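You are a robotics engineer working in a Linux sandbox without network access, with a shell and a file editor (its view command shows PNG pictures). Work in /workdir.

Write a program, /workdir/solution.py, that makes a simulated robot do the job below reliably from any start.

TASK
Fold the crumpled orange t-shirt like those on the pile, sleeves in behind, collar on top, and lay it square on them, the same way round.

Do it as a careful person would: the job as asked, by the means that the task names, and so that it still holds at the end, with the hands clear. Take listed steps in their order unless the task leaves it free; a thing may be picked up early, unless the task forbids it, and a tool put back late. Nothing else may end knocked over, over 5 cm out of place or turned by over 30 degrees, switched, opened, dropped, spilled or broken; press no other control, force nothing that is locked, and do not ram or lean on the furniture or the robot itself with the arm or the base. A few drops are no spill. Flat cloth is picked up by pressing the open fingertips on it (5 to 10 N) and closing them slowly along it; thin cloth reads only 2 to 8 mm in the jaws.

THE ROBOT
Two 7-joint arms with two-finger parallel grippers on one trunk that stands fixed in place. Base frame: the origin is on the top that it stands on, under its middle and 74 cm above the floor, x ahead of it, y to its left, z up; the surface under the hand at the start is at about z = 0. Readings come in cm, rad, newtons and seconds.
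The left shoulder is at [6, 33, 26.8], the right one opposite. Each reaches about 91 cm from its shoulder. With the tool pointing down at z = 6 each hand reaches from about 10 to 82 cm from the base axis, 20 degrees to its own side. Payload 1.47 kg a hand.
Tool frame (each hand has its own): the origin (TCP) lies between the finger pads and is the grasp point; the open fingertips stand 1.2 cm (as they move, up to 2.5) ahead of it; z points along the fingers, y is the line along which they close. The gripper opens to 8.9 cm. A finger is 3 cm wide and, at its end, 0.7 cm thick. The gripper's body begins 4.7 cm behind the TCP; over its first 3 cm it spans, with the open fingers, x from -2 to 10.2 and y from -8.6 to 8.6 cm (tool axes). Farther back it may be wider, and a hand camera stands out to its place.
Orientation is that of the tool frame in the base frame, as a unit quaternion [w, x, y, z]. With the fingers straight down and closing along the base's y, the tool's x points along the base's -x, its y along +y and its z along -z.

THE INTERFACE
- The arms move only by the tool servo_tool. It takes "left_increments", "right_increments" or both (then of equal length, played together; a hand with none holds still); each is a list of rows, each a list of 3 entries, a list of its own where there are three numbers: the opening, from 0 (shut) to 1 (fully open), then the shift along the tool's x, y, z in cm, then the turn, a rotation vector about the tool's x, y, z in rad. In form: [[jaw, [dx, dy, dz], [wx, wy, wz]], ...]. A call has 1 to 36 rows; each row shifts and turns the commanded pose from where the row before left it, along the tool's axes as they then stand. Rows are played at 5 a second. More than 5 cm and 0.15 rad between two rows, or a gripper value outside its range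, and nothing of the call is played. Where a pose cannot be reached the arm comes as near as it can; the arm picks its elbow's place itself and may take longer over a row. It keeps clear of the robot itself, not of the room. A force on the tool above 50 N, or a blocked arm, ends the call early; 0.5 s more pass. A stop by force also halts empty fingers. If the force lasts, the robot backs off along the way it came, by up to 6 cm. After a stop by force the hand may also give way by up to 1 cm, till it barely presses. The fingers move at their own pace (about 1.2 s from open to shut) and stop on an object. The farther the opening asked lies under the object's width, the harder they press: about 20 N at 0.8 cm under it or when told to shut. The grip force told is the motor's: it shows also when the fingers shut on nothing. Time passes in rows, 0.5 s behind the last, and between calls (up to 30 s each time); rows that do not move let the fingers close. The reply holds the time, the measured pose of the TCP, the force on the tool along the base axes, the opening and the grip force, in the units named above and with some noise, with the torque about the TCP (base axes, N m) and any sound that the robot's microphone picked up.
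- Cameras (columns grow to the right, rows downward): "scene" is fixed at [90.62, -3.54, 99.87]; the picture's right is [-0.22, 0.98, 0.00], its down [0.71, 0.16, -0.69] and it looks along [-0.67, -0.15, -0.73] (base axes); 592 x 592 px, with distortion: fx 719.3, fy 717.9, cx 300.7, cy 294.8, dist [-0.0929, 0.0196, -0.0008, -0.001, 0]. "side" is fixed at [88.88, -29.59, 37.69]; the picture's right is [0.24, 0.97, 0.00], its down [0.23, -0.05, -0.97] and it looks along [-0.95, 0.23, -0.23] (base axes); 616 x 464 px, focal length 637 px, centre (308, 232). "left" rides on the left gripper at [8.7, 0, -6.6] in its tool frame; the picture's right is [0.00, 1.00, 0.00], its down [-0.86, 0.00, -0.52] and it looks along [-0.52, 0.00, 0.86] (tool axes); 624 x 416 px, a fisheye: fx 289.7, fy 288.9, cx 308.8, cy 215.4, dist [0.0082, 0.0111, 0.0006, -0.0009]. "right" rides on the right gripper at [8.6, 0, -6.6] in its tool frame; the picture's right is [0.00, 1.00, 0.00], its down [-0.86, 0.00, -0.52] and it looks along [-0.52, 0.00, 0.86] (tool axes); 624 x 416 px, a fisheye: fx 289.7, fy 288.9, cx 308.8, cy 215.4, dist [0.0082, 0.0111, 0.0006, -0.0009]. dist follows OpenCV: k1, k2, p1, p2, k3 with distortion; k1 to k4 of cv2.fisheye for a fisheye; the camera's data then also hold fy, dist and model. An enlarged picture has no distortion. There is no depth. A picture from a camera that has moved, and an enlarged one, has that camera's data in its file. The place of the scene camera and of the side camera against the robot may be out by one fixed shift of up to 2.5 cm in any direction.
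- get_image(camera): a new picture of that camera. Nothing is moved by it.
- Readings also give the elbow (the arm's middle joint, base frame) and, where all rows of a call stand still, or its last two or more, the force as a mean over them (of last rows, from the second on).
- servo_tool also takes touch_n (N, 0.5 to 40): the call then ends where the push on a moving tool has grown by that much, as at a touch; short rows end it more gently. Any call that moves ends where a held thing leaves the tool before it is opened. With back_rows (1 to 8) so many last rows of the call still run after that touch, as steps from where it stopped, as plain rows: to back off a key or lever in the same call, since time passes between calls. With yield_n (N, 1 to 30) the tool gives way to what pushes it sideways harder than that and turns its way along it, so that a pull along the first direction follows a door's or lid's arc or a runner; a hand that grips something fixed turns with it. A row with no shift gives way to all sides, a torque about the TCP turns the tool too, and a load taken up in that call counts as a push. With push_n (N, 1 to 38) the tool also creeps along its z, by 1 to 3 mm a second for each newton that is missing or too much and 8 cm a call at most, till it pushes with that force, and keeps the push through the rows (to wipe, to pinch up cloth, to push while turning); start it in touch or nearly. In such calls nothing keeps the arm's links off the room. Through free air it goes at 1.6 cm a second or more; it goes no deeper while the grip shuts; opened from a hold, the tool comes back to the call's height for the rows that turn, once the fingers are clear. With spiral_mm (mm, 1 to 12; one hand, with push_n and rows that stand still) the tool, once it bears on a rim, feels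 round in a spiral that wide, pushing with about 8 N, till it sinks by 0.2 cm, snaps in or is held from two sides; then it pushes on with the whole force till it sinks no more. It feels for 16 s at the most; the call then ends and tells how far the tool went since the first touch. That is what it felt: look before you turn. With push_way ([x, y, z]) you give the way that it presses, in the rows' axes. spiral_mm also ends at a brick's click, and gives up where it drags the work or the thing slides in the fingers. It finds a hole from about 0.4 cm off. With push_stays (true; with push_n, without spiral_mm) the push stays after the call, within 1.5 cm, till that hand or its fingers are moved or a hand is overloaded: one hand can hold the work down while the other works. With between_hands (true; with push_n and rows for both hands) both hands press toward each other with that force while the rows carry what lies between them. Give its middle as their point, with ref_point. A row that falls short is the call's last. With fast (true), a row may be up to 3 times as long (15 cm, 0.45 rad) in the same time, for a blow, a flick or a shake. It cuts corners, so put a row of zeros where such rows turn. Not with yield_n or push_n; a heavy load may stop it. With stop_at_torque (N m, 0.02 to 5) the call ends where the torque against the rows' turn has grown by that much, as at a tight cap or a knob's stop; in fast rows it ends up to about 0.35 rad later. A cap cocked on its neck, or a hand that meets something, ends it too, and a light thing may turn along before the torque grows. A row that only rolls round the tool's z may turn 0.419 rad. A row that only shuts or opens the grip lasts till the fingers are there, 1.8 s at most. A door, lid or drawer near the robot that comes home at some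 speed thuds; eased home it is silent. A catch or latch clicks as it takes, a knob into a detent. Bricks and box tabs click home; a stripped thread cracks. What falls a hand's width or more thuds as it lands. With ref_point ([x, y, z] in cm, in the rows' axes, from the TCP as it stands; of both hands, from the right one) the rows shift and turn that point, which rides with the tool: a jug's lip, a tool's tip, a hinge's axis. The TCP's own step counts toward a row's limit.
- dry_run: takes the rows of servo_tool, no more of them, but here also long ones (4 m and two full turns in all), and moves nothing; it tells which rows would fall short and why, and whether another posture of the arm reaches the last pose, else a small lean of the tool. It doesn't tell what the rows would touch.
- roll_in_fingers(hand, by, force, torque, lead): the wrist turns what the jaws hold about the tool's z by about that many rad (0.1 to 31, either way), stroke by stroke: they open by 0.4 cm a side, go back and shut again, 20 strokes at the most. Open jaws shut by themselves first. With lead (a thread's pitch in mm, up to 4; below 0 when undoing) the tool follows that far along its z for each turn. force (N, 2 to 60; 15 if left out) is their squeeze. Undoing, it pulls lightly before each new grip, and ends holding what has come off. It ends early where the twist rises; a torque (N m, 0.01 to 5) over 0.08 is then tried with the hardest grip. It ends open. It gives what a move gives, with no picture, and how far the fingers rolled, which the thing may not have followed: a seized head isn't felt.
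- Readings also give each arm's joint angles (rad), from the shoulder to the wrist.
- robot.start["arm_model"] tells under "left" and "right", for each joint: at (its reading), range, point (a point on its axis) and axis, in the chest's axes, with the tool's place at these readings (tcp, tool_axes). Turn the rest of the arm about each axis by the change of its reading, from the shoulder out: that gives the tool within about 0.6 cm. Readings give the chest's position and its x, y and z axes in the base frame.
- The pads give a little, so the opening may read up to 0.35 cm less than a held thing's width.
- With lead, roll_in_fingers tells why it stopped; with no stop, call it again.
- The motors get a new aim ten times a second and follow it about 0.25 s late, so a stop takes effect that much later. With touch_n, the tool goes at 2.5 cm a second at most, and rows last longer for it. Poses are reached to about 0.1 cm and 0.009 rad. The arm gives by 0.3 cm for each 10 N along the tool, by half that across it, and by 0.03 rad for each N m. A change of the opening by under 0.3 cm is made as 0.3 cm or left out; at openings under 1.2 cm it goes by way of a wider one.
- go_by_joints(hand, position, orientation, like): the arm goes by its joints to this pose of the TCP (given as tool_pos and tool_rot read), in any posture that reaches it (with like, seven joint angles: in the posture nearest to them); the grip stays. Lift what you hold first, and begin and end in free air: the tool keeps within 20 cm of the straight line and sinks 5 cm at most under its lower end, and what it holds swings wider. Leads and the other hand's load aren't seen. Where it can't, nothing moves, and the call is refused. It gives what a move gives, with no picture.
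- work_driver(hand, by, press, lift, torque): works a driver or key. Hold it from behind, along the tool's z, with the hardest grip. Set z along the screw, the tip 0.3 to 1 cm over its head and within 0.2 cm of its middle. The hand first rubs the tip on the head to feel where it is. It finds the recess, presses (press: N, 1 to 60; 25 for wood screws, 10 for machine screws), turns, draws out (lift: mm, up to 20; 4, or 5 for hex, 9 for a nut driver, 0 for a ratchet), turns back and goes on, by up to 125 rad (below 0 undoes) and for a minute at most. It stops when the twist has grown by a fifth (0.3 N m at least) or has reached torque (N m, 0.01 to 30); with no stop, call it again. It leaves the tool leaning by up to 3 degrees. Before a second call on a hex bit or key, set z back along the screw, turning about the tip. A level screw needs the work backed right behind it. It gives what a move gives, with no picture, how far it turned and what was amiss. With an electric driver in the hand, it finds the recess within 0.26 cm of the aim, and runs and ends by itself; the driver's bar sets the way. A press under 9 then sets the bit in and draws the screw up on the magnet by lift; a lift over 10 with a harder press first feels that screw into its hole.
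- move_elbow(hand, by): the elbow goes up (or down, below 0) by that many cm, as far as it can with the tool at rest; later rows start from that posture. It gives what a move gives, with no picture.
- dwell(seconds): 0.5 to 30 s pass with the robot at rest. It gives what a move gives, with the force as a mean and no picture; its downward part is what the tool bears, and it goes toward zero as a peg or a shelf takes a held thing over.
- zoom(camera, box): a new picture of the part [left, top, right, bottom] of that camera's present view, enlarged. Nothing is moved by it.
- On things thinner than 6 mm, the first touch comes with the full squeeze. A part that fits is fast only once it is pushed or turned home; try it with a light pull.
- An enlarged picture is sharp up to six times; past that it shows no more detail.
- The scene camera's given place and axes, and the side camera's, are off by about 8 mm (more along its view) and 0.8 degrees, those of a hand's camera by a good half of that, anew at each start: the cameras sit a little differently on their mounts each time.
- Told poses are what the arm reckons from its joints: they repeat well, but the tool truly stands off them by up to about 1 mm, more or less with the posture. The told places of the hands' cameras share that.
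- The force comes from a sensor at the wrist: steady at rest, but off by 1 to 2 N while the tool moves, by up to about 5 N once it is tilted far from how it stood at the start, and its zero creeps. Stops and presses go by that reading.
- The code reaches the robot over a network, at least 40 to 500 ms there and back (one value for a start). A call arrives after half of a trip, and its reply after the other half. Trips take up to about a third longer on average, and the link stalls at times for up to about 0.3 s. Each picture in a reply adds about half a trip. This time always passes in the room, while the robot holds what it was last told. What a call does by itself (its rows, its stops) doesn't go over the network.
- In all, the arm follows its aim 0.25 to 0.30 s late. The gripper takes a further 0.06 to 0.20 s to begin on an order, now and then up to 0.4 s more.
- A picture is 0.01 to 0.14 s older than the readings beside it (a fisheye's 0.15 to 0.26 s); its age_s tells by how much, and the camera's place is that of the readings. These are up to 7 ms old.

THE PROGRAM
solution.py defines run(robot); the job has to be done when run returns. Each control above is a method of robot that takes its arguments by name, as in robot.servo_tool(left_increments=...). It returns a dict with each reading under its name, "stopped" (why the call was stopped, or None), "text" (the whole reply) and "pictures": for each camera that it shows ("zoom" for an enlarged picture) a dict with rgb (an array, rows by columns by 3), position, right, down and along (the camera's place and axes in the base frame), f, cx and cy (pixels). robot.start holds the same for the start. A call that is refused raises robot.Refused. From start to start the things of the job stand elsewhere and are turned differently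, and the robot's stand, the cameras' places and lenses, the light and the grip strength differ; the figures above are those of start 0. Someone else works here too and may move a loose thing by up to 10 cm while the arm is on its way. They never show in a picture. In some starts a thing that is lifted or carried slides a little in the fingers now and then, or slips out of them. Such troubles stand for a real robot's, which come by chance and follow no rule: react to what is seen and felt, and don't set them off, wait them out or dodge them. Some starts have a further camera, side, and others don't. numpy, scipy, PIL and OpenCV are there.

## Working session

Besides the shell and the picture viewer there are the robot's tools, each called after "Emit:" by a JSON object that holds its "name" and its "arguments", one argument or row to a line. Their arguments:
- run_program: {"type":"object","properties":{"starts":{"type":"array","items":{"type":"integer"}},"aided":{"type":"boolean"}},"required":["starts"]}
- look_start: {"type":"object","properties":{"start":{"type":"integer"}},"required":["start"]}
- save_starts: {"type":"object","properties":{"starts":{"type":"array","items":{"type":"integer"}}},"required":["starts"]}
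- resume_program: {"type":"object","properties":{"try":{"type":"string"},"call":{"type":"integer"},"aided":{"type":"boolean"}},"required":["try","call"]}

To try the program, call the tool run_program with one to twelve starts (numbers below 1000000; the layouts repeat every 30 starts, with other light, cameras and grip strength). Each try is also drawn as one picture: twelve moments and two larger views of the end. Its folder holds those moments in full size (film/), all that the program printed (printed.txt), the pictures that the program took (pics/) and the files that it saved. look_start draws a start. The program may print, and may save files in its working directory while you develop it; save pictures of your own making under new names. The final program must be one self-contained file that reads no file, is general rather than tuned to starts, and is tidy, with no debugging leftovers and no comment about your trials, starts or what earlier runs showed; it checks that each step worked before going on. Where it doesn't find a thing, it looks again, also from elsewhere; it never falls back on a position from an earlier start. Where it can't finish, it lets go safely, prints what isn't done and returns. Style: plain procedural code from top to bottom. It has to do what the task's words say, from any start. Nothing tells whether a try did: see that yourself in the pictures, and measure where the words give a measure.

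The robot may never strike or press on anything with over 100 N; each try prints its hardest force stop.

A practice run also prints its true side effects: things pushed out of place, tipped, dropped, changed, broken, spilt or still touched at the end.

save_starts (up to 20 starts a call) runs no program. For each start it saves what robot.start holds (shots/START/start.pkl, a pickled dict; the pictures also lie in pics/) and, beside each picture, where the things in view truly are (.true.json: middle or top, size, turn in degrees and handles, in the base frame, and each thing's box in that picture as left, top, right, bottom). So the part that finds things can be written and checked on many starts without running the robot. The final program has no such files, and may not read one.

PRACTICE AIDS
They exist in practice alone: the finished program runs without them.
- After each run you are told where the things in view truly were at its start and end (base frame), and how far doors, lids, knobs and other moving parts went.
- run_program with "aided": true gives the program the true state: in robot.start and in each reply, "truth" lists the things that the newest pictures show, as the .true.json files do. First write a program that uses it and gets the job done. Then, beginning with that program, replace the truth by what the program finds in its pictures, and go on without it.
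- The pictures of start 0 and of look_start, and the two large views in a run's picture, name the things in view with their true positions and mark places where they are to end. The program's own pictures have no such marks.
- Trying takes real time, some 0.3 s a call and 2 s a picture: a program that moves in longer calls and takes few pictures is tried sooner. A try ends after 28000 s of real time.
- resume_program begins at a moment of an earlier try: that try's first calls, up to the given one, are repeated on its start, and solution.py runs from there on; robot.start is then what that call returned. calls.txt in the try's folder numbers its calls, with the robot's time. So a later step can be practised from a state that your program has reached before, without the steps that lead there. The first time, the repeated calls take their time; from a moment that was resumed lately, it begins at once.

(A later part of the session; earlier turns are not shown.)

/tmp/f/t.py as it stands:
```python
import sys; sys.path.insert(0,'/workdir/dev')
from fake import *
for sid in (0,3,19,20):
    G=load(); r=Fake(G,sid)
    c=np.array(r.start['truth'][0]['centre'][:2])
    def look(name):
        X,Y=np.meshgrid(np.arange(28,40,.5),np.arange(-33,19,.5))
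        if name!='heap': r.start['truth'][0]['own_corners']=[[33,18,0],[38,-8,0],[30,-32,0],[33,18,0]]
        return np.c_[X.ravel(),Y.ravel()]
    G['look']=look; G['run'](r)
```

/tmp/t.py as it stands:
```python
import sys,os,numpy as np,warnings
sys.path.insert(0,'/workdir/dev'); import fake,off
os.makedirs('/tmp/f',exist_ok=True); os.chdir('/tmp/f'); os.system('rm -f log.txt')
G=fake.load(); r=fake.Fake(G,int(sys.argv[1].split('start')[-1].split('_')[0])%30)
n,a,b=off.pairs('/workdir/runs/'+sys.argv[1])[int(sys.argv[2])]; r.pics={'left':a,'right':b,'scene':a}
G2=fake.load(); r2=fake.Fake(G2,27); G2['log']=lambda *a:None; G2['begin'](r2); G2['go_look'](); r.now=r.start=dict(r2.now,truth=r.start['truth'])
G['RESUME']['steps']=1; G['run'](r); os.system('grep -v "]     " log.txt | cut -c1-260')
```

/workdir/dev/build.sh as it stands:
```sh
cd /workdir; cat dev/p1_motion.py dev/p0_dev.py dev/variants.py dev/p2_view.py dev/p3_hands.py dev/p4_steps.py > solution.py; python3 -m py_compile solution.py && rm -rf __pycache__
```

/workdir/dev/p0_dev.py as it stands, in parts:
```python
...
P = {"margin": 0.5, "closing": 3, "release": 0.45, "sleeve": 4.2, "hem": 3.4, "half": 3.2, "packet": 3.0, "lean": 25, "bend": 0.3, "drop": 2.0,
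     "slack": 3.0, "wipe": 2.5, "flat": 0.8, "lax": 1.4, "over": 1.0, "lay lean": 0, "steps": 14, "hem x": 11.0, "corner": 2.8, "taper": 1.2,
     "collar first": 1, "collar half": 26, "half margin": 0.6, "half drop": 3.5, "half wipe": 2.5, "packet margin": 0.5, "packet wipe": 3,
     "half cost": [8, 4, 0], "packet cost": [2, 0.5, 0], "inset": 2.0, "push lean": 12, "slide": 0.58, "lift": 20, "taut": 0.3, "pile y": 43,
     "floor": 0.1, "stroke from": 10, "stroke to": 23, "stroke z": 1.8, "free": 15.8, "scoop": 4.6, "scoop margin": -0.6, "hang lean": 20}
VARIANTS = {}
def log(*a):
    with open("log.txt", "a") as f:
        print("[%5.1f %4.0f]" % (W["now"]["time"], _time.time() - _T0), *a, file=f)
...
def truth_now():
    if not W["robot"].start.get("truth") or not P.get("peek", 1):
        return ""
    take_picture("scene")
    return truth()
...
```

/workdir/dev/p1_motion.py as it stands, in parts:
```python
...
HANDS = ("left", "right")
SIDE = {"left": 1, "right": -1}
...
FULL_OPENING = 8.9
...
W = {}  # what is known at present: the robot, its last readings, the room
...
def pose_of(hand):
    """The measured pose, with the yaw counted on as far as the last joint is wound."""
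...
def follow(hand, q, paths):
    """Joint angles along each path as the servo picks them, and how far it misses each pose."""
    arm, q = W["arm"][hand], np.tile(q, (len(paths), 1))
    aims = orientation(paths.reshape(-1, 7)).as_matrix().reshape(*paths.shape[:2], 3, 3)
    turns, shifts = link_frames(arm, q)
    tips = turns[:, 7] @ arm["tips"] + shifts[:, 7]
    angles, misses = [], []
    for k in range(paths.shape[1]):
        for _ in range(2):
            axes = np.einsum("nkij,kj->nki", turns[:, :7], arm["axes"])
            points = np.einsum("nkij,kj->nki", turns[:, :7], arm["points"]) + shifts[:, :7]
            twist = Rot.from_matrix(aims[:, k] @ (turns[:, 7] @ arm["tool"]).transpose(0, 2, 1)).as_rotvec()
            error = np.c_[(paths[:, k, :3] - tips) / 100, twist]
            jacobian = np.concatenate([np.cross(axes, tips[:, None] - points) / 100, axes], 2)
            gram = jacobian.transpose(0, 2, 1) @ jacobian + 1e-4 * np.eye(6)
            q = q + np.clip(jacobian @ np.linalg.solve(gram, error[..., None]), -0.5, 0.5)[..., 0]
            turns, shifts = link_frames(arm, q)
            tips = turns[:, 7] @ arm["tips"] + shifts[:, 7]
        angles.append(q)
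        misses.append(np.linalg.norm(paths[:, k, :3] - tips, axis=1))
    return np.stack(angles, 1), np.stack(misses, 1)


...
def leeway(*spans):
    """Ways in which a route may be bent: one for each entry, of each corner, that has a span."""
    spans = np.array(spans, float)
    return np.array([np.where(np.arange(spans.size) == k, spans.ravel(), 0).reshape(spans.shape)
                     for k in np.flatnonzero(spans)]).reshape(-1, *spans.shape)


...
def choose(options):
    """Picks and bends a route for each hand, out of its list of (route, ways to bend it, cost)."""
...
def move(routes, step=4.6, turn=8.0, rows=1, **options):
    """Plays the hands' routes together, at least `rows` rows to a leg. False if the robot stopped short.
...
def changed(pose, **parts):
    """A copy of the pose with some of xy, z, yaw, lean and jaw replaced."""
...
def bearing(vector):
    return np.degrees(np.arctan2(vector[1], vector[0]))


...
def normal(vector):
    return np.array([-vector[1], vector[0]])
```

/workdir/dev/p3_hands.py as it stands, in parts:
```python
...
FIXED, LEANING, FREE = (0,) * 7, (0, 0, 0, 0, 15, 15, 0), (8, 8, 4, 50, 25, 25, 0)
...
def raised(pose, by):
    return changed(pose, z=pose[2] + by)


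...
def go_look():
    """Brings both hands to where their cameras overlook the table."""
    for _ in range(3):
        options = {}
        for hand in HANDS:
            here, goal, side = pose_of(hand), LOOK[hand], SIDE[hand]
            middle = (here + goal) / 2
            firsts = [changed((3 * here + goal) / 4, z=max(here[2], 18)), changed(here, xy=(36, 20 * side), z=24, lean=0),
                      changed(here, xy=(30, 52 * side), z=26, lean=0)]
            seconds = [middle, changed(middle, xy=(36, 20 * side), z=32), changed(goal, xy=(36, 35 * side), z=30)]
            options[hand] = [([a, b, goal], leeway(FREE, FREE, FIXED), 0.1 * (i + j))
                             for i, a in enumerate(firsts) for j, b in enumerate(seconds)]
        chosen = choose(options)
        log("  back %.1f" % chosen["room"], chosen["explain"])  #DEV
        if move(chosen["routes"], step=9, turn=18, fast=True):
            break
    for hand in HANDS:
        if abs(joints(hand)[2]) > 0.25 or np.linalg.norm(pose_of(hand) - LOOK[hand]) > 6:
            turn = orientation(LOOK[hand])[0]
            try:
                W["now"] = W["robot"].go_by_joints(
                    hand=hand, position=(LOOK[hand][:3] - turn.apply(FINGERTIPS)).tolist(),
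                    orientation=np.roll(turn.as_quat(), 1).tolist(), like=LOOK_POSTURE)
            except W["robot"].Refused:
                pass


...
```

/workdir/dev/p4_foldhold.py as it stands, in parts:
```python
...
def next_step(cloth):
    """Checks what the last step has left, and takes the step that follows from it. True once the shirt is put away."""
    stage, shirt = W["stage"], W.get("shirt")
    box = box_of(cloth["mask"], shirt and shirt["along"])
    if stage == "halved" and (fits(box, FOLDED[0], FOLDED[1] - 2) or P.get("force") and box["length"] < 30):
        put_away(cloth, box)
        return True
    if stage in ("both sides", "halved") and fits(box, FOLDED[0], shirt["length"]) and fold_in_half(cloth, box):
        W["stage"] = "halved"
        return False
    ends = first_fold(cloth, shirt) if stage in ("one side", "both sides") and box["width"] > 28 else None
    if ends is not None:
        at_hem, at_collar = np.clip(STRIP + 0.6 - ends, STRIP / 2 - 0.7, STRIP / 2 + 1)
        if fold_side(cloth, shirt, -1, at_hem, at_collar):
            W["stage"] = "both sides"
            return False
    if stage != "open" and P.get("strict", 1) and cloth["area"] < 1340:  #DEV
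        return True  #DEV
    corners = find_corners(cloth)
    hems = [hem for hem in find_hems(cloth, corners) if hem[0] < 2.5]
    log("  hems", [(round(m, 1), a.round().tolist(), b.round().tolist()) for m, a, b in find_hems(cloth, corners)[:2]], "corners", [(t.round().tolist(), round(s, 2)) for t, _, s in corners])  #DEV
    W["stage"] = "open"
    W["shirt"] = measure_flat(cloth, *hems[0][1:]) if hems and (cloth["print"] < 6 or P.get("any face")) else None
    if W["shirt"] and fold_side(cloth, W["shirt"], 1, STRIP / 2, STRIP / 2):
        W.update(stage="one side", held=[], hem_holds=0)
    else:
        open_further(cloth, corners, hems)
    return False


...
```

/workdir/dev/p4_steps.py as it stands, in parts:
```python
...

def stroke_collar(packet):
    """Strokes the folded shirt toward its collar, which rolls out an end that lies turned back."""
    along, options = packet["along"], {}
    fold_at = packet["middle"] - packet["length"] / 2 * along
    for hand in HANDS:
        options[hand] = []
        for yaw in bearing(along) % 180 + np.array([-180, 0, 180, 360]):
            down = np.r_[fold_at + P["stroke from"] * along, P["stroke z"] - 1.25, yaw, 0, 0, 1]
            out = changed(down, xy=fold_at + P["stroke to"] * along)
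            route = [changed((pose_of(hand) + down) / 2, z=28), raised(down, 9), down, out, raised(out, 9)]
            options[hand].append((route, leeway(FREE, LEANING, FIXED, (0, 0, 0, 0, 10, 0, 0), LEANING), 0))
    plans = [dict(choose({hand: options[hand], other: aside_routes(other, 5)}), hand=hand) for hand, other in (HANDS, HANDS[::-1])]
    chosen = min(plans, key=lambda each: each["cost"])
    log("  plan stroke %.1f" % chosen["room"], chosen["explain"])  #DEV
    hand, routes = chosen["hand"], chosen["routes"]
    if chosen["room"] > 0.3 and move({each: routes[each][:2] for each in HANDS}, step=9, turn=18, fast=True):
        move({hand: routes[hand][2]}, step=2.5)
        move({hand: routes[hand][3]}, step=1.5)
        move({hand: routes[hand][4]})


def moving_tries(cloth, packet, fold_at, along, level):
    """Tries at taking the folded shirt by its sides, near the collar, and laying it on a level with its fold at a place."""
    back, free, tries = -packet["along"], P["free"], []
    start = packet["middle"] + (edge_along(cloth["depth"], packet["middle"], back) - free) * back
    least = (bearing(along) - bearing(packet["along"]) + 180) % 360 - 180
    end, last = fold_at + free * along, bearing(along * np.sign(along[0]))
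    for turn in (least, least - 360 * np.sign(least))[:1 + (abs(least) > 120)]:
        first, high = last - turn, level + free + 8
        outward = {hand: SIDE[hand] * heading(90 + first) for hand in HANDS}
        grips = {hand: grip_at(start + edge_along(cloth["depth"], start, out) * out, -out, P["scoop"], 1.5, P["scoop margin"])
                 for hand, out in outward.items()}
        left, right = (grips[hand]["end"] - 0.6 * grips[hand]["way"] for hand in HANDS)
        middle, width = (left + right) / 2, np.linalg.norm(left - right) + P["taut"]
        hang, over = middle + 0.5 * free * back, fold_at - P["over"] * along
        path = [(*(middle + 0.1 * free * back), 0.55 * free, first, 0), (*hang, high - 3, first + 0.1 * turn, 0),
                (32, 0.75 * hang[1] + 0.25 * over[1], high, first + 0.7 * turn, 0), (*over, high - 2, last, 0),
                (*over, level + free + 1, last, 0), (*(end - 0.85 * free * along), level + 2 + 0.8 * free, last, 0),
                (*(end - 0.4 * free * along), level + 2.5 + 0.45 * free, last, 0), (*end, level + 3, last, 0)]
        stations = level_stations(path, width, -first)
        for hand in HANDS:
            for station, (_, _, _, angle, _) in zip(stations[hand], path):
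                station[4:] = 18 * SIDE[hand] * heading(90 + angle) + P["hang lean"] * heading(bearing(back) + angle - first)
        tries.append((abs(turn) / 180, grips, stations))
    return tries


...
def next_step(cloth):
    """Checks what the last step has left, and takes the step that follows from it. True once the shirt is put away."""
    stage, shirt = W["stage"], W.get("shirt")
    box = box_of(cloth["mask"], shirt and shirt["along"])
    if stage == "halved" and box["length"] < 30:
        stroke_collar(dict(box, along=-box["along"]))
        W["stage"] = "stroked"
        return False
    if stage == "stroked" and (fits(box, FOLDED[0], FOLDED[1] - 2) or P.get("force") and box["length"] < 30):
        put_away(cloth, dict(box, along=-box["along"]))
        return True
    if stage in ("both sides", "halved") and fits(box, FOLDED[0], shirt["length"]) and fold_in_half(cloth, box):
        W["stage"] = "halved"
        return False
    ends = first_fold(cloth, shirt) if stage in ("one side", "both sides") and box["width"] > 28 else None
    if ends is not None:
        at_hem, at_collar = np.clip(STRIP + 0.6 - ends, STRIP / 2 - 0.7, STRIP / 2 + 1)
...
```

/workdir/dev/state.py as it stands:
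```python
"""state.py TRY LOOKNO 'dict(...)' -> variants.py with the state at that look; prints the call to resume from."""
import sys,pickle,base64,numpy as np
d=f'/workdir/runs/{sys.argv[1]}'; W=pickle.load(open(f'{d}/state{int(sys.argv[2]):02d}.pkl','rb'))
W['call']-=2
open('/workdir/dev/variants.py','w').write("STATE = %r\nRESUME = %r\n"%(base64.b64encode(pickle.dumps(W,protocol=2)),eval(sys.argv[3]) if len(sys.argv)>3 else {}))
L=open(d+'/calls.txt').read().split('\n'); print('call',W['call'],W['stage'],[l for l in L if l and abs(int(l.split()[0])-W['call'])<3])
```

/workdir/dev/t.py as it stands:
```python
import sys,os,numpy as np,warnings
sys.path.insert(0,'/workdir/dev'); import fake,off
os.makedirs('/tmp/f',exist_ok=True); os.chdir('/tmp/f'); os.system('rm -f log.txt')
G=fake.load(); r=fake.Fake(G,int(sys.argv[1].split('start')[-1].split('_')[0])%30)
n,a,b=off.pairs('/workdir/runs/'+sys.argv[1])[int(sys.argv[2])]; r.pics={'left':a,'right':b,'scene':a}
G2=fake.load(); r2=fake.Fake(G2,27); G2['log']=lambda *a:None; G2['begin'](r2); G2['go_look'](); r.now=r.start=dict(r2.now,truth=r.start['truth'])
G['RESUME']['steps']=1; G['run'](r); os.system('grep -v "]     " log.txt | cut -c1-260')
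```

View /workdir/dev/b.png

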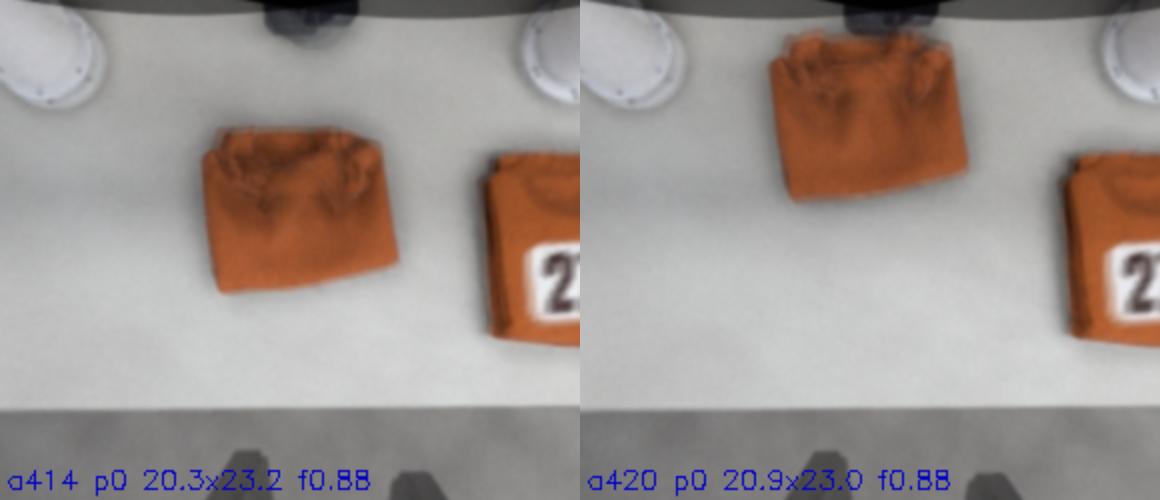

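```bash
cd /workdir; python3 - <<'E'
import re
s=open('dev/p4_steps.py').read()
s=s.replace('''    if stage == "halved" and box["length"] < 30:
        stroke_collar(dict(box, along=-box["along"]))
        W["stage"] = "stroked"
        return False
    if stage == "stroked" and (fits''','''    if stage == "halved" and (fits''')
open('dev/p4_steps.py','w').write(s)
E
python3 dev/state.py 014_start27 2 "{'any face':1,'steps':1,'force':1,'pile look':0,'end look':0}"; sh dev/build.sh; python3 dev/t.py 014_start27 -1 | tail; python3 dev/end.py 012 017
```

```text
call 99 halved ['97 218.8 s servo_tool', '98 222.0 s go_by_joints', '99 223.5 s go_by_joints', '100 224.0 s get_image', '101 224.8 s get_image']
[  6.3    0]   back 5.0 it0 bend 0.0 
[  7.6    0] LOOK 1 halved area 415 print 0 call 102 {'middle': [25.61, -1.48], 'along': [-0.1, 0.99], 'width': 20.31, 'length': 23.33, 'fill': 0.88} {'own_corners': [[35.8, -6.4, 0.6], [33.9, -11.4, 0.2], [29.3, -6.3, 0.1], [33.0, -23.9, 0.7]], 'neck': [27.3,
[  7.6    0]   back 5.0 it0 bend 0.0 
[  8.9    1]   plan ['left', 'right'] room 2.3 cost 2.4 it6 bend 9.3  tilts [3, 25]
[ 23.4    1] over pile {'own_corners': [[35.8, -6.4, 0.6], [33.9, -11.4, 0.2], [29.3, -6.3, 0.1], [33.0, -23.9, 0.7]], 'neck': [27.3, -13.9, 0.2], 'top_z': 8.0, 'lies_open': 0.2, 'centre': [30.7, -9.5, 2.6]}
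[ 28.2    1] on pile {'own_corners': [[35.8, -6.4, 0.6], [33.9, -11.4, 0.2], [29.3, -6.3, 0.1], [33.0, -23.9, 0.7]], 'neck': [27.3, -13.9, 0.2], 'top_z': 8.0, 'lies_open': 0.2, 'centre': [30.7, -9.5, 2.6]}
[ 28.2    1]   plan release 5.0 it0 bend 0.0 
[ 30.3    2]   back 4.9 it0 bend 0.0 
[ 33.4    2]   pile look 5.0 it0 bend 0.0  [33. 40. 37. 30. 14.  8.  1.]
[ 36.0    2] pile None
012_start27
[225.7  438] LOOK 1 halved area 479 print 0 call 102 {'middle': [14.1, -2.55], 'along': [1.0, 0.05], 'width': 23.18, 'length': 23.44, 'fill': 0.88} {'own_corners': [[11.4, 0.7, 2.0], [10.6, -7.2, 1.3], [11.7, -4.8, 1.6], [10.2, -3.4, 1.4]], 'neck': [3.8, -3.5,
[245.0  668] over pile {'own_corners': [[19.6, 38.5, 4.7], [20.4, 20.5, 3.1], [19.7, 23.2, 10.1], [17.1, 38.4, 8.3]], 'neck': [15.9, 31.4, 6.2], 'top_z': 27.6, 'lies_open': 0.16, 'centre': [18.2, 31.1, 15.6]}
[251.0  859] on pile {'own_corners': [[20.0, 39.0, 5.1], [21.3, 20.6, 1.1], [23.5, 23.7, 5.6], [21.1, 39.1, 6.7]], 'neck': [18.8, 32.3, 4.1], 'top_z': 8.0, 'lies_open': 0.31, 'centre': [29.0, 31.5, 5.2]}
[272.1  968] pile None

017_start27
[225.2  204] LOOK 1 halved area 414 print 0 call 102 {'middle': [25.6, -1.54], 'along': [-0.1, 0.99], 'width': 20.28, 'length': 23.16, 'fill': 0.88} {'own_corners': [[19.1, 1.0, 1.5], [17.7, -6.9, 1.6], [22.5, -4.6, 0.8], [20.1, -1.8, 0.9]], 'neck': [26.1, -1.
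[244.0  328] over pile {'own_corners': [[15.9, 41.4, 8.9], [18.0, 23.8, 8.7], [18.4, 23.5, 18.1], [17.0, 38.7, 17.7]], 'neck': [16.6, 31.0, 16.0], 'top_z': 34.7, 'lies_open': 0.14, 'centre': [17.5, 31.1, 23.2]}
[251.9  405] on pile {'own_corners': [[17.0, 42.5, 2.7], [21.0, 22.2, 4.6], [27.9, 22.9, 5.3], [24.7, 38.7, 4.8]], 'neck': [21.6, 30.5, 5.6], 'top_z': 8.4, 'lies_open': 0.32, 'centre': [31.0, 31.4, 5.1]}
[271.9  463] pile None
/workdir/solution.py:584: RuntimeWarning: invalid value encountered in scalar divide
  rise = (marks[0]["middle"] - marks[1]["middle"]) @ (rays[1] - rays[0]) / np.sum((rays[1] - rays[0]) ** 2)
numpy/_core/fromnumeric.py:3860: RuntimeWarning: Mean of empty slice.
  return _methods._mean(a, axis=axis, dtype=dtype,
numpy/_core/_methods.py:144: RuntimeWarning: invalid value encountered in divide
  ret = ret.dtype.type(ret / rcount)
numpy/_core/_methods.py:136: RuntimeWarning: invalid value encountered in divide
  ret = um.true_divide(
```

View /workdir/dev/a.png

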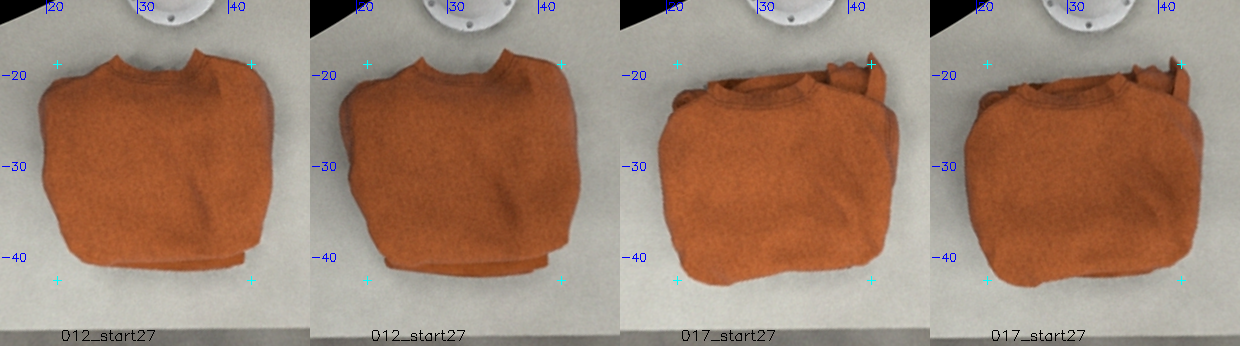

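Emit:
{"name": "resume_program", "arguments": {
  "try": "014_start27",
  "call": 99,
  "aided": true
}}

```text
start 27: the program ran to its end; ended at 241 s after 11 calls; force stops 0; side effects: none; picture: runs/019_start27/film.png
truly, at the start (base frame, cm): orange t-shirt middle [30.7, -9.5, 2.6], its own corners (two of the hem, then the upper outer ends) [[35.8, -6.4, 0.6], [33.9, -11.4, 0.2], [29.3, -6.3, 0.1], [33.0, -23.9, 0.7]], the middle of its top edge [27.3, -13.9, 0.2], 20% lying open
truly, at the end (base frame, cm): orange t-shirt middle [24.9, -1.9, 1.6], its own corners (two of the hem, then the upper outer ends) [[19.1, 1.0, 1.5], [17.7, -6.9, 1.6], [22.5, -4.6, 0.8], [20.1, -1.8, 0.9]], the middle of its top edge [26.1, -1.8, 2.5], 23% lying open; folded orange t-shirt middle [30.7, 32.1, 3.1], turned 91.0 degrees; folded orange t-shirt middle [31.0, 31.7, 1.0], turned 89.0 degrees
```

```bash
cd /workdir; python3 dev/end.py 019; cut -c1-250 runs/019_start27/log.txt; ls runs/019_start27/pics
```

```text
019_start27
[225.2    8] LOOK 1 halved area 414 print 0 call 102 {'middle': [25.6, -1.54], 'along': [-0.1, 0.99], 'width': 20.28, 'length': 23.16, 'fill': 0.88} {'own_corners': [[19.1, 1.0, 1.5], [17.7, -6.9, 1.6], [22.5, -4.6, 0.8], [20.1, -1.8, 0.9]], 'neck': [26.1, -1.
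[240.3   31] pile {'middle': [31.01, 32.77], 'along': [-1.0, -0.03], 'width': 20.46, 'length': 23.03, 'fill': 0.91, 'top': 2.78, 'mark': [34.98, 32.17]}

[223.5    2]   back 5.0 it0 bend 0.0 
[225.2    4]     l [36.0, 15.0, 43.5, -0.0, 15.9, -0.2] g8.87 F[-0.2, -0.6, 0.0] r [36.0, -15.0, 43.6, 360.0, 16.3, -0.3] g8.87 F[0.3, 0.3, 0.6]
[225.2    8] LOOK 1 halved area 414 print 0 call 102 {'middle': [25.6, -1.54], 'along': [-0.1, 0.99], 'width': 20.28, 'length': 23.16, 'fill': 0.88} {'own_corners': [[19.1, 1.0, 1.5], [17.7, -6.9, 1.6], [22.5, -4.6, 0.8], [20.1, -1.8, 0.9]], 'neck': 
[225.2    8]   back 5.0 it0 bend 0.0 
[228.3   11]     l [36.0, 14.9, 43.5, -0.0, 15.9, -0.2] g8.87 F[-0.2, -0.6, 0.1] r [35.9, -15.0, 43.5, 359.9, 15.9, 0.1] g8.87 F[0.2, 0.4, 0.3]
[228.3   13]   plan ['left', 'right'] room 0.1 cost 6.0 it2 bend 1.7 Lreach 0.1@4 = 1.0@3 tilts [5, 2]
[228.3   13]   back 5.0 it0 bend 0.0 
[231.9   17]     l [36.0, 15.1, 43.5, -0.1, 16.0, 0.2] g8.87 F[-0.3, -0.6, -0.2] r [36.1, -15.0, 43.5, 359.9, 15.9, 0.1] g8.87 F[0.2, 0.2, 0.2]
[231.9   17]   pile look 5.0 it0 bend 0.0  [33. 40. 37. 30. 14.  8.  1.]
[234.5   20]     l [33.1, 40.1, 37.0, 30.4, 13.8, 8.0] g8.87 F[-0.3, -0.3, -0.3] r [36.1, -15.0, 43.5, 359.9, 15.9, 0.1] g8.87 F[0.6, 0.1, -0.1]
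[238.8   27]     l [38.9, 30.1, 37.0, 29.8, 13.9, 8.0] g8.87 F[-0.1, -0.4, -0.2] r [36.1, -15.0, 43.5, 359.9, 15.9, 0.1] g8.87 F[0.2, 0.2, 0.2]
[240.3   31] pile {'middle': [31.01, 32.77], 'along': [-1.0, -0.03], 'width': 20.46, 'length': 23.03, 'fill': 0.91, 'top': 2.78, 'mark': [34.98, 32.17]}
135_left.json
135_left.png
136_right.json
136_right.png
142_left.json
142_left.png
145_left.json
145_left.png
```

```bash
cd /workdir; sed -i 's/        for _ in range(2):\n            axes/XX/' dev/p1_motion.py; python3 - <<'E'
s=open('dev/p1_motion.py').read()
s=s.replace('''        for _ in range(2):
            axes''','''        for _ in range(3):
            axes''')
open('dev/p1_motion.py','w').write(s)
E
sh dev/build.sh; python3 dev/synth.py p A32 A42 2>&1 | cut -c1-220; python3 dev/t.py 019_start27 0 2>&1| tail -8 | cut -c1-200
```

```text
A32 (np.float64(-45.0), np.float64(20.5))
None
        plan ['left', 'right'] room 2.4 cost 2.7 it7 bend 12.5  tilts [32, 6]
        plan release 5.0 it0 bend 0.0 
   place4 True open cpu 2.5 sim 24.5 miss 0.0
        plan ['left', 'right'] room 2.5 cost 2.0 it5 bend 9.3  tilts [15, 22]
        plan release 4.8 it0 bend 0.0 
   place9 True open cpu 2.5 sim 24.5 miss 0.1
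A42 (np.float64(-45.0), np.float64(30.5))
None
        plan ['left', 'right'] room 2.5 cost 2.3 it6 bend 11.4  tilts [14, 25]
        plan release 5.0 it0 bend 0.0 
   place4 True open cpu 1.3 sim 25.5 miss 0.0
        plan ['left', 'right'] room 2.6 cost 1.9 it7 bend 10.5  tilts [12, 27]
        plan release 5.0 it0 bend 0.0 
   place9 True open cpu 3.1 sim 24.5 miss 0.0
Traceback (most recent call last):
  File "/workdir/dev/t.py", line 5, in <module>
    n,a,b=off.pairs('/workdir/runs/'+sys.argv[1])[int(sys.argv[2])]; r.pics={'left':a,'right':b,'scene':a}
          ~~~~~~~~~~~~~~~~~~~~~~~~~~~~~~~~~~~~~~~^^^^^^^^^^^^^^^^^^
IndexError: list index out of range
```

Emit:
{"name": "resume_program", "arguments": {
  "try": "014_start27",
  "call": 99,
  "aided": true
}}

```text
start 27: the program ran to its end; ended at 275 s after 23 calls; force stops 0; side effects: none; picture: runs/020_start27/film.png
truly, at the start (base frame, cm): orange t-shirt middle [30.7, -9.5, 2.6], its own corners (two of the hem, then the upper outer ends) [[35.8, -6.4, 0.6], [33.9, -11.4, 0.2], [29.3, -6.3, 0.1], [33.0, -23.9, 0.7]], the middle of its top edge [27.3, -13.9, 0.2], 20% lying open
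truly, at the end (base frame, cm): orange t-shirt middle [31.7, 31.8, 5.7], its own corners (two of the hem, then the upper outer ends) [[24.7, 35.5, 6.0], [24.0, 27.8, 5.7], [30.0, 29.0, 5.0], [27.0, 31.9, 5.0]], the middle of its top edge [33.2, 31.3, 6.8], 23% lying open; folded orange t-shirt middle [30.7, 32.1, 3.1], turned 91.0 degrees; folded orange t-shirt middle [31.0, 31.7, 1.0], turned 89.0 degrees
```

```bash
cd /workdir; python3 dev/end.py 020; cut -c1-250 runs/020_start27/log.txt; ls runs/020_start27/pics
```

```text
020_start27
[225.2    8] LOOK 1 halved area 414 print 0 call 102 {'middle': [25.6, -1.54], 'along': [-0.1, 0.99], 'width': 20.28, 'length': 23.16, 'fill': 0.88} {'own_corners': [[19.1, 1.0, 1.5], [17.7, -6.9, 1.6], [22.5, -4.6, 0.8], [20.1, -1.8, 0.9]], 'neck': [26.1, -1.
[247.6  197] over pile {'own_corners': [[40.9, 36.1, 24.1], [40.8, 28.5, 23.1], [45.7, 30.0, 21.9], [42.6, 32.7, 21.9]], 'neck': [49.3, 32.1, 24.0], 'top_z': 28.1, 'lies_open': 0.16, 'centre': [46.5, 32.3, 21.8]}
[253.4  292] on pile {'own_corners': [[24.6, 35.5, 5.8], [24.2, 28.0, 5.6], [30.0, 29.0, 5.0], [27.0, 31.9, 5.0]], 'neck': [33.0, 31.4, 6.9], 'top_z': 9.3, 'lies_open': 0.22, 'centre': [31.6, 31.9, 5.6]}
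[274.1  362] pile None

[223.5    2]   back 5.0 it0 bend 0.0 
[225.2    4]     l [36.0, 15.0, 43.5, -0.0, 15.9, -0.2] g8.87 F[-0.1, -0.6, 0.1] r [36.0, -15.0, 43.6, 360.0, 16.3, -0.3] g8.87 F[0.3, 0.5, 0.6]
[225.2    8] LOOK 1 halved area 414 print 0 call 102 {'middle': [25.6, -1.54], 'along': [-0.1, 0.99], 'width': 20.28, 'length': 23.16, 'fill': 0.88} {'own_corners': [[19.1, 1.0, 1.5], [17.7, -6.9, 1.6], [22.5, -4.6, 0.8], [20.1, -1.8, 0.9]], 'neck': 
[225.2    8]   back 5.0 it0 bend 0.0 
[228.3   11]     l [36.0, 14.9, 43.5, -0.0, 15.9, -0.2] g8.87 F[-0.3, -0.6, 0.2] r [35.9, -15.0, 43.5, 359.9, 15.9, 0.1] g8.87 F[0.2, 0.5, 0.4]
[228.3   12]   plan ['left', 'right'] room 2.5 cost 1.8 it7 bend 6.1  tilts [14, 16]
[233.6   18]     l [18.9, 6.9, 11.3, 186.3, -3.4, -7.0] g4.64 F[0.1, -0.2, 0.1] r [21.0, -11.9, 11.2, 366.0, 16.7, 2.0] g4.61 F[0.0, 0.4, -0.3]
[235.2   27]     l [18.9, 7.0, 2.8, 186.0, -14.0, -1.4] g4.64 F[0.0, 0.6, 0.4] r [21.0, -11.6, 2.8, 366.0, 17.1, 1.6] g4.61 F[-0.2, 0.4, 0.4]
[237.6   50]     l [19.2, 6.9, 1.7, 185.9, -14.0, -1.1] g4.67 F[-0.9, 0.7, 4.2] r [20.6, -11.7, 1.5, 366.0, 17.0, 1.5] g4.64 F[0.6, 0.3, 3.0]
[242.2  109]     l [19.4, 5.2, 1.4, 186.0, -16.9, 23.7] g0.75 F[0.1, 1.8, 8.3] r [20.4, -9.9, 1.3, 366.2, 19.8, -23.3] g0.81 F[0.6, -0.2, 5.6]
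[247.6  189]     l [43.4, 40.3, 25.7, 182.1, 19.4, 18.5] g0.67 F[-0.6, -0.8, -0.5] r [43.9, 24.6, 25.6, 362.0, 10.3, -27.0] g0.75 F[0.2, 0.9, 0.2]
[247.6  197] over pile {'own_corners': [[40.9, 36.1, 24.1], [40.8, 28.5, 23.1], [45.7, 30.0, 21.9], [42.6, 32.7, 21.9]], 'neck': [49.3, 32.1, 24.0], 'top_z': 28.1, 'lies_open': 0.16, 'centre': [46.5, 32.3, 21.8]}
[251.8  256]     l [26.6, 39.8, 7.0, 181.8, 19.4, 18.5] g0.67 F[0.1, -0.5, 0.5] r [27.0, 23.9, 7.0, 361.8, 20.6, -17.4] g0.72 F[0.4, 0.4, 0.4]
[253.4  283]     l [26.7, 39.9, 6.4, 181.6, 19.5, 18.4] g0.67 F[-0.6, -0.4, 1.5] r [27.1, 24.0, 6.4, 361.8, 20.7, -17.3] g0.72 F[-0.1, 0.2, 1.1]
[253.4  283]     !! stopped in row 3 (left hand): the force on the tool changed by as much as was asked; the commanded pose now lies on the row's line, as far along as th
[253.4  292] on pile {'own_corners': [[24.6, 35.5, 5.8], [24.2, 28.0, 5.6], [30.0, 29.0, 5.0], [27.0, 31.9, 5.0]], 'neck': [33.0, 31.4, 6.9], 'top_z': 9.3, 'lies_open': 0.22, 'centre': [31.6, 31.9, 5.6]}
[253.4  292]   plan release 4.5 it0 bend 0.0 
[256.6  325]     l [26.5, 42.8, 14.4, 181.6, 19.3, 18.2] g4.00 F[-0.4, -0.4, -0.2] r [27.1, 21.0, 14.4, 361.8, 20.6, -17.4] g4.03 F[0.3, 0.2, 0.5]
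[256.6  325]   back 5.0 it0 bend 0.0 
[260.1  337]     l [36.2, 15.1, 43.6, -0.3, 16.6, 0.5] g8.87 F[-0.4, -0.8, -0.4] r [36.1, -15.0, 43.4, 360.0, 16.2, -0.3] g8.87 F[0.0, 0.4, 0.4]
[266.3  346]   pile look 5.0 it0 bend 0.0  [33. 40. 37. 30. 14.  8.  1.]
[268.9  349]     l [33.2, 40.0, 37.0, 29.8, 14.0, 8.1] g8.87 F[-0.4, -0.2, 0.0] r [36.1, -15.0, 43.5, 360.1, 15.9, 0.1] g8.87 F[0.0, 0.4, 0.6]
[272.6  357]     l [39.2, 29.8, 37.0, 30.1, 14.0, 8.1] g8.87 F[-0.4, -0.4, -0.3] r [36.1, -15.0, 43.5, 360.0, 15.9, 0.1] g8.87 F[0.2, 0.2, 0.4]
[274.1  362] pile None
135_left.json
135_left.png
136_right.json
136_right.png
145_scene.json
145_scene.png
148_scene.json
148_scene.png
156_left.json
156_left.png
159_left.json
159_left.png
```

View /workdir/dev/a.png

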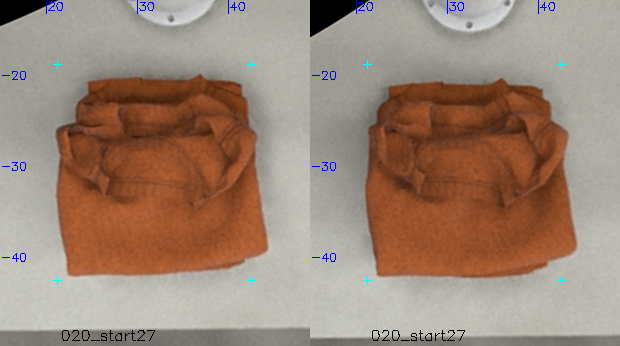

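View /workdir/runs/020_start27/film.png

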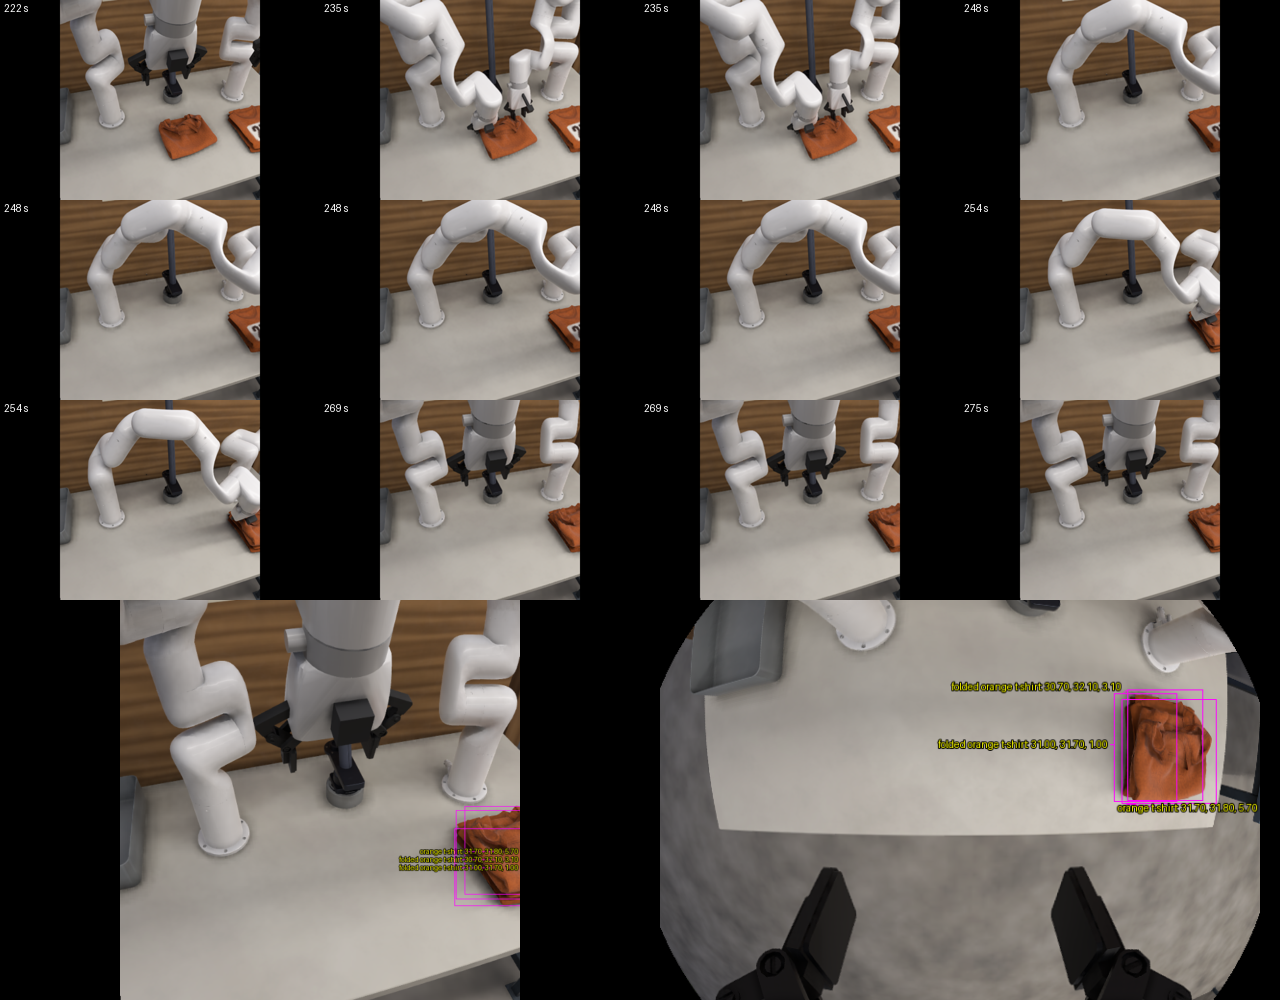

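```bash
cd /workdir; python3 - <<'E'
s=open('dev/p4_steps.py').read()
a=s.index('def stroke_collar'); b=s.index('def moving_tries')
s=s[:a]+'''def spreading_poses(pose, way):
    """Poses that open the jaws so that the rear fingertip stays put and the front one slides along a way."""
    return [changed(pose, xy=pose[:2] + jaw * FULL_OPENING / 2 * way, z=pose[2] - 1.25 * jaw ** 4, jaw=jaw)
            for jaw in np.r_[np.linspace(0.2, 1, 8), 1]]


def smooth_collar(fold_at, along, level):
    """Rolls out a collar that lies turned back: in each hand one finger holds the shirt while the other strokes it."""
    options = {}
    for hand in HANDS:
        options[hand], out = [], SIDE[hand] * normal(along) * np.sign(along[0])
        for yaw in (bearing(along) - 90) % 180 + np.array([-180, 0, 180, 360]):
            downs = [np.r_[fold_at + start * along + P["spread y"] * out, level + 2.5, yaw, 15 * out, 0] for start in P["spread from"]]
            route = [changed((pose_of(hand) + downs[0]) / 2, z=28), raised(downs[0], 7)]
            for down in downs:
                route += [down, spreading_poses(down, along)[-1]]
            tilt = np.zeros((1, len(route), 7))
            tilt[0, 1:, 4:6] = 10 * out
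            options[hand].append((route, np.concatenate([leeway(FREE, LEANING, *[FIXED] * (len(route) - 2)), tilt]), 0))
    chosen = choose(options)
    log("  plan smooth %.1f" % chosen["room"], chosen["explain"], [chosen["routes"][h][2].round().tolist() for h in HANDS])  #DEV
    routes = chosen["routes"]
    if chosen["room"] > 0.3 and move({hand: routes[hand][:2] for hand in HANDS}, step=9, turn=18, fast=True):
        for k in range(2, len(routes["left"]), 2):
            move({hand: [raised(routes[hand][k], 3)] * 3 + [routes[hand][k]] for hand in HANDS}, rows=2)
            move({hand: pose_of(hand) for hand in HANDS}, rows=7, push_n=P["spread n"])
            move({hand: spreading_poses(pose_of(hand), along) for hand in HANDS}, push_n=P["spread n"])
            move({hand: raised(pose_of(hand), 5) for hand in HANDS})
            log("spread", truth_now())  #DEV


'''+s[b:]
s=s.replace('''    if stage == "halved" and (fits''','''    if stage == "halved" and P.get("smooth test"):  #DEV
        smooth_collar(box["middle"] + box["length"] / 2 * box["along"], -box["along"], 0)  #DEV
        return True  #DEV
    if stage == "halved" and (fits''')
open('dev/p4_steps.py','w').write(s)
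s=open('dev/p0_dev.py').read()
s=s.replace('"floor": 0.1,','"floor": 0.1, "spread from": [6.5, 14], "spread y": 5.5, "spread n": 4,')
open('dev/p0_dev.py','w').write(s)
E
python3 dev/state.py 014_start27 2 "{'any face':1,'steps':1,'force':1,'pile look':0,'end look':1,'smooth test':1}"; sh dev/build.sh; python3 dev/t.py 014_start27 -1 2>&1| tail -8 | cut -c1-250; cat dev/off.py | head -30; cat dev/big.py
```

```text
call 99 halved ['97 218.8 s servo_tool', '98 222.0 s go_by_joints', '99 223.5 s go_by_joints', '100 224.0 s get_image', '101 224.8 s get_image']
[  6.3    0]   back 5.0 it0 bend 0.0 
[  7.6    0] LOOK 1 halved area 415 print 0 call 102 {'middle': [25.61, -1.48], 'along': [-0.1, 0.99], 'width': 20.31, 'length': 23.33, 'fill': 0.88} {'own_corners': [[35.8, -6.4, 0.6], [33.9, -11.4, 0.2], [29.3, -6.3, 0.1], [33.0, -23.9, 0.7]], 'nec
[  7.6    1]   plan smooth 2.8 it6 bend 5.4  [[29.0, 4.0, 2.0, 276.0, -4.0, 37.0, 0.0], [30.0, -7.0, 2.0, 276.0, 1.0, -14.0, 0.0]]
[ 19.7    1] spread {'own_corners': [[35.8, -6.4, 0.6], [33.9, -11.4, 0.2], [29.3, -6.3, 0.1], [33.0, -23.9, 0.7]], 'neck': [27.3, -13.9, 0.2], 'top_z': 8.0, 'lies_open': 0.2, 'centre': [30.7, -9.5, 2.6]}
[ 27.7    1] spread {'own_corners': [[35.8, -6.4, 0.6], [33.9, -11.4, 0.2], [29.3, -6.3, 0.1], [33.0, -23.9, 0.7]], 'neck': [27.3, -13.9, 0.2], 'top_z': 8.0, 'lies_open': 0.2, 'centre': [30.7, -9.5, 2.6]}
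[ 27.7    1]   back 2.4 it2 bend 2.9 
[ 32.4    1] LOOK 2 halved area 415 print 0 call 117 {'middle': [25.61, -1.48], 'along': [-0.1, 0.99], 'width': 20.31, 'length': 23.33, 'fill': 0.88} {'own_corners': [[35.8, -6.4, 0.6], [33.9, -11.4, 0.2], [29.3, -6.3, 0.1], [33.0, -23.9, 0.7]], 'nec
"""Offline look at the LOOK pictures of earlier tries."""
import sys,glob,json,cv2,numpy as np,time,os
sys.path.insert(0,'/workdir/dev')
from cam import load
def lib(*parts):
    G={}
    for p in parts or ('p1_motion','p2_view'): exec(compile(open(f'/workdir/dev/{p}.py').read(),p,'exec'),G)
    return G
def pairs(d):
    out=[]
    for f in sorted(glob.glob(d+'/pics/*_left.png'))[1:]:
        n=int(os.path.basename(f).split('_')[0]); g=([x for x in (f'{d}/pics/{n+k:03d}_right.png' for k in (1,2)) if os.path.exists(x)]+[''])[0]
        if g:
            a,b=load(f),load(g)
            if abs(a['position'][1]+b['position'][1])<3 and abs(a['position'][2]-b['position'][2])<2 and a['position'][2]>40: out.append((n,a,b))
    return out
def pile(G,sid):
    t=json.load(open('/workdir/dev/piles.json'))[str(sid%30)] or [9,-55,-89]
    return {'middle':np.array(t[:2]),'along':np.array([-1.,0])*np.sign(t[1]),'width':21.5,'length':24.4,'top':4.1}
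def draw(G,views,cloth,sides,corners=(),text=''):
    im=np.clip(np.minimum(views[0][0],9)*0.5+views[1][0]*0.5,0,1.3)*190
    im=np.ascontiguousarray(im.astype(np.uint8)[:,:,::-1])
    px=lambda p:tuple(int(round(v)) for v in ((np.asarray(p)-G['MAP_FROM'])/G['CELL'])[::-1])
    if cloth:
        for p in cloth['outline'][::2]: im[px(p)[1],px(p)[0]]=(0,255,255)
    for s,c in zip(sides[:1],((255,0,0),(0,160,0))):
        for p in s['places']: cv2.circle(im,px(p),1,c,-1)
    for t,i,_ in corners: cv2.line(im,px(t),px(t+3*i),(0,255,0),1)
    im=im[100:350,165:455].copy()
    for i,l in enumerate(text.split('\n')): cv2.putText(im,l,(3,12+13*i),0,0.42,(200,0,0),1)
"""big.py TRY n1 n2 ... : enlarged top views of hand pictures (numbers in pics/) -> dev/a.png"""
import sys,glob,cv2,numpy as np
sys.path.insert(0,'/workdir/dev'); from cam import load
def view(p,h,x0,x1,y0,y1,res=0.1):
    X,Y=np.meshgrid(np.arange(x0,x1,res),np.arange(y0,y1,res),indexing='ij')
    o=np.dstack([X,Y,np.full(X.shape,h)])-p['position']; x,y,z=o@p['right'],o@p['down'],o@p['along']
    r=np.hypot(x,y)+1e-9; a=np.arctan2(r,z); s=a*np.polyval(np.r_[p['dist'][::-1],1],a*a)/r
    im=cv2.remap(np.ascontiguousarray(p['rgb']),(p['cx']+p['f']*x*s).astype('f'),(p['cy']+p['fy']*y*s).astype('f'),cv2.INTER_CUBIC)[:,:,::-1].copy()
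    for v in range(int(np.ceil(x0/10))*10,int(x1),10): cv2.putText(im,'-%d'%v,(0,int((v-x0)/res)+4),0,.4,(255,0,0))
    for v in range(int(np.ceil(y0/10))*10,int(y1),10): cv2.putText(im,'|%d'%v,(int((v-y0)/res),10),0,.4,(255,0,0))
    return im
if __name__=='__main__':
    d='/workdir/runs/'+sys.argv[1]
    cv2.imwrite('/workdir/dev/a.png',np.hstack([view(load(glob.glob(f'{d}/pics/{int(n):03d}_*.png')[0]),1.5,4,58,-28,18) for n in sys.argv[2:]]))
```

Emit:
{"name": "resume_program", "arguments": {
  "try": "014_start27",
  "call": 99,
  "aided": true
}}

```text
start 27: the program ran to its end; ended at 261 s after 18 calls; force stops 0; side effects: none; picture: runs/021_start27/film.png
truly, at the start (base frame, cm): orange t-shirt middle [30.7, -9.5, 2.6], its own corners (two of the hem, then the upper outer ends) [[35.8, -6.4, 0.6], [33.9, -11.4, 0.2], [29.3, -6.3, 0.1], [33.0, -23.9, 0.7]], the middle of its top edge [27.3, -13.9, 0.2], 20% lying open
truly, at the end (base frame, cm): orange t-shirt middle [16.1, -2.1, 1.5], its own corners (two of the hem, then the upper outer ends) [[10.4, 1.5, 1.3], [8.9, -7.0, 1.6], [13.9, -4.6, 0.8], [11.5, -1.7, 0.8]], the middle of its top edge [15.1, -3.4, 2.7], 23% lying open
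```

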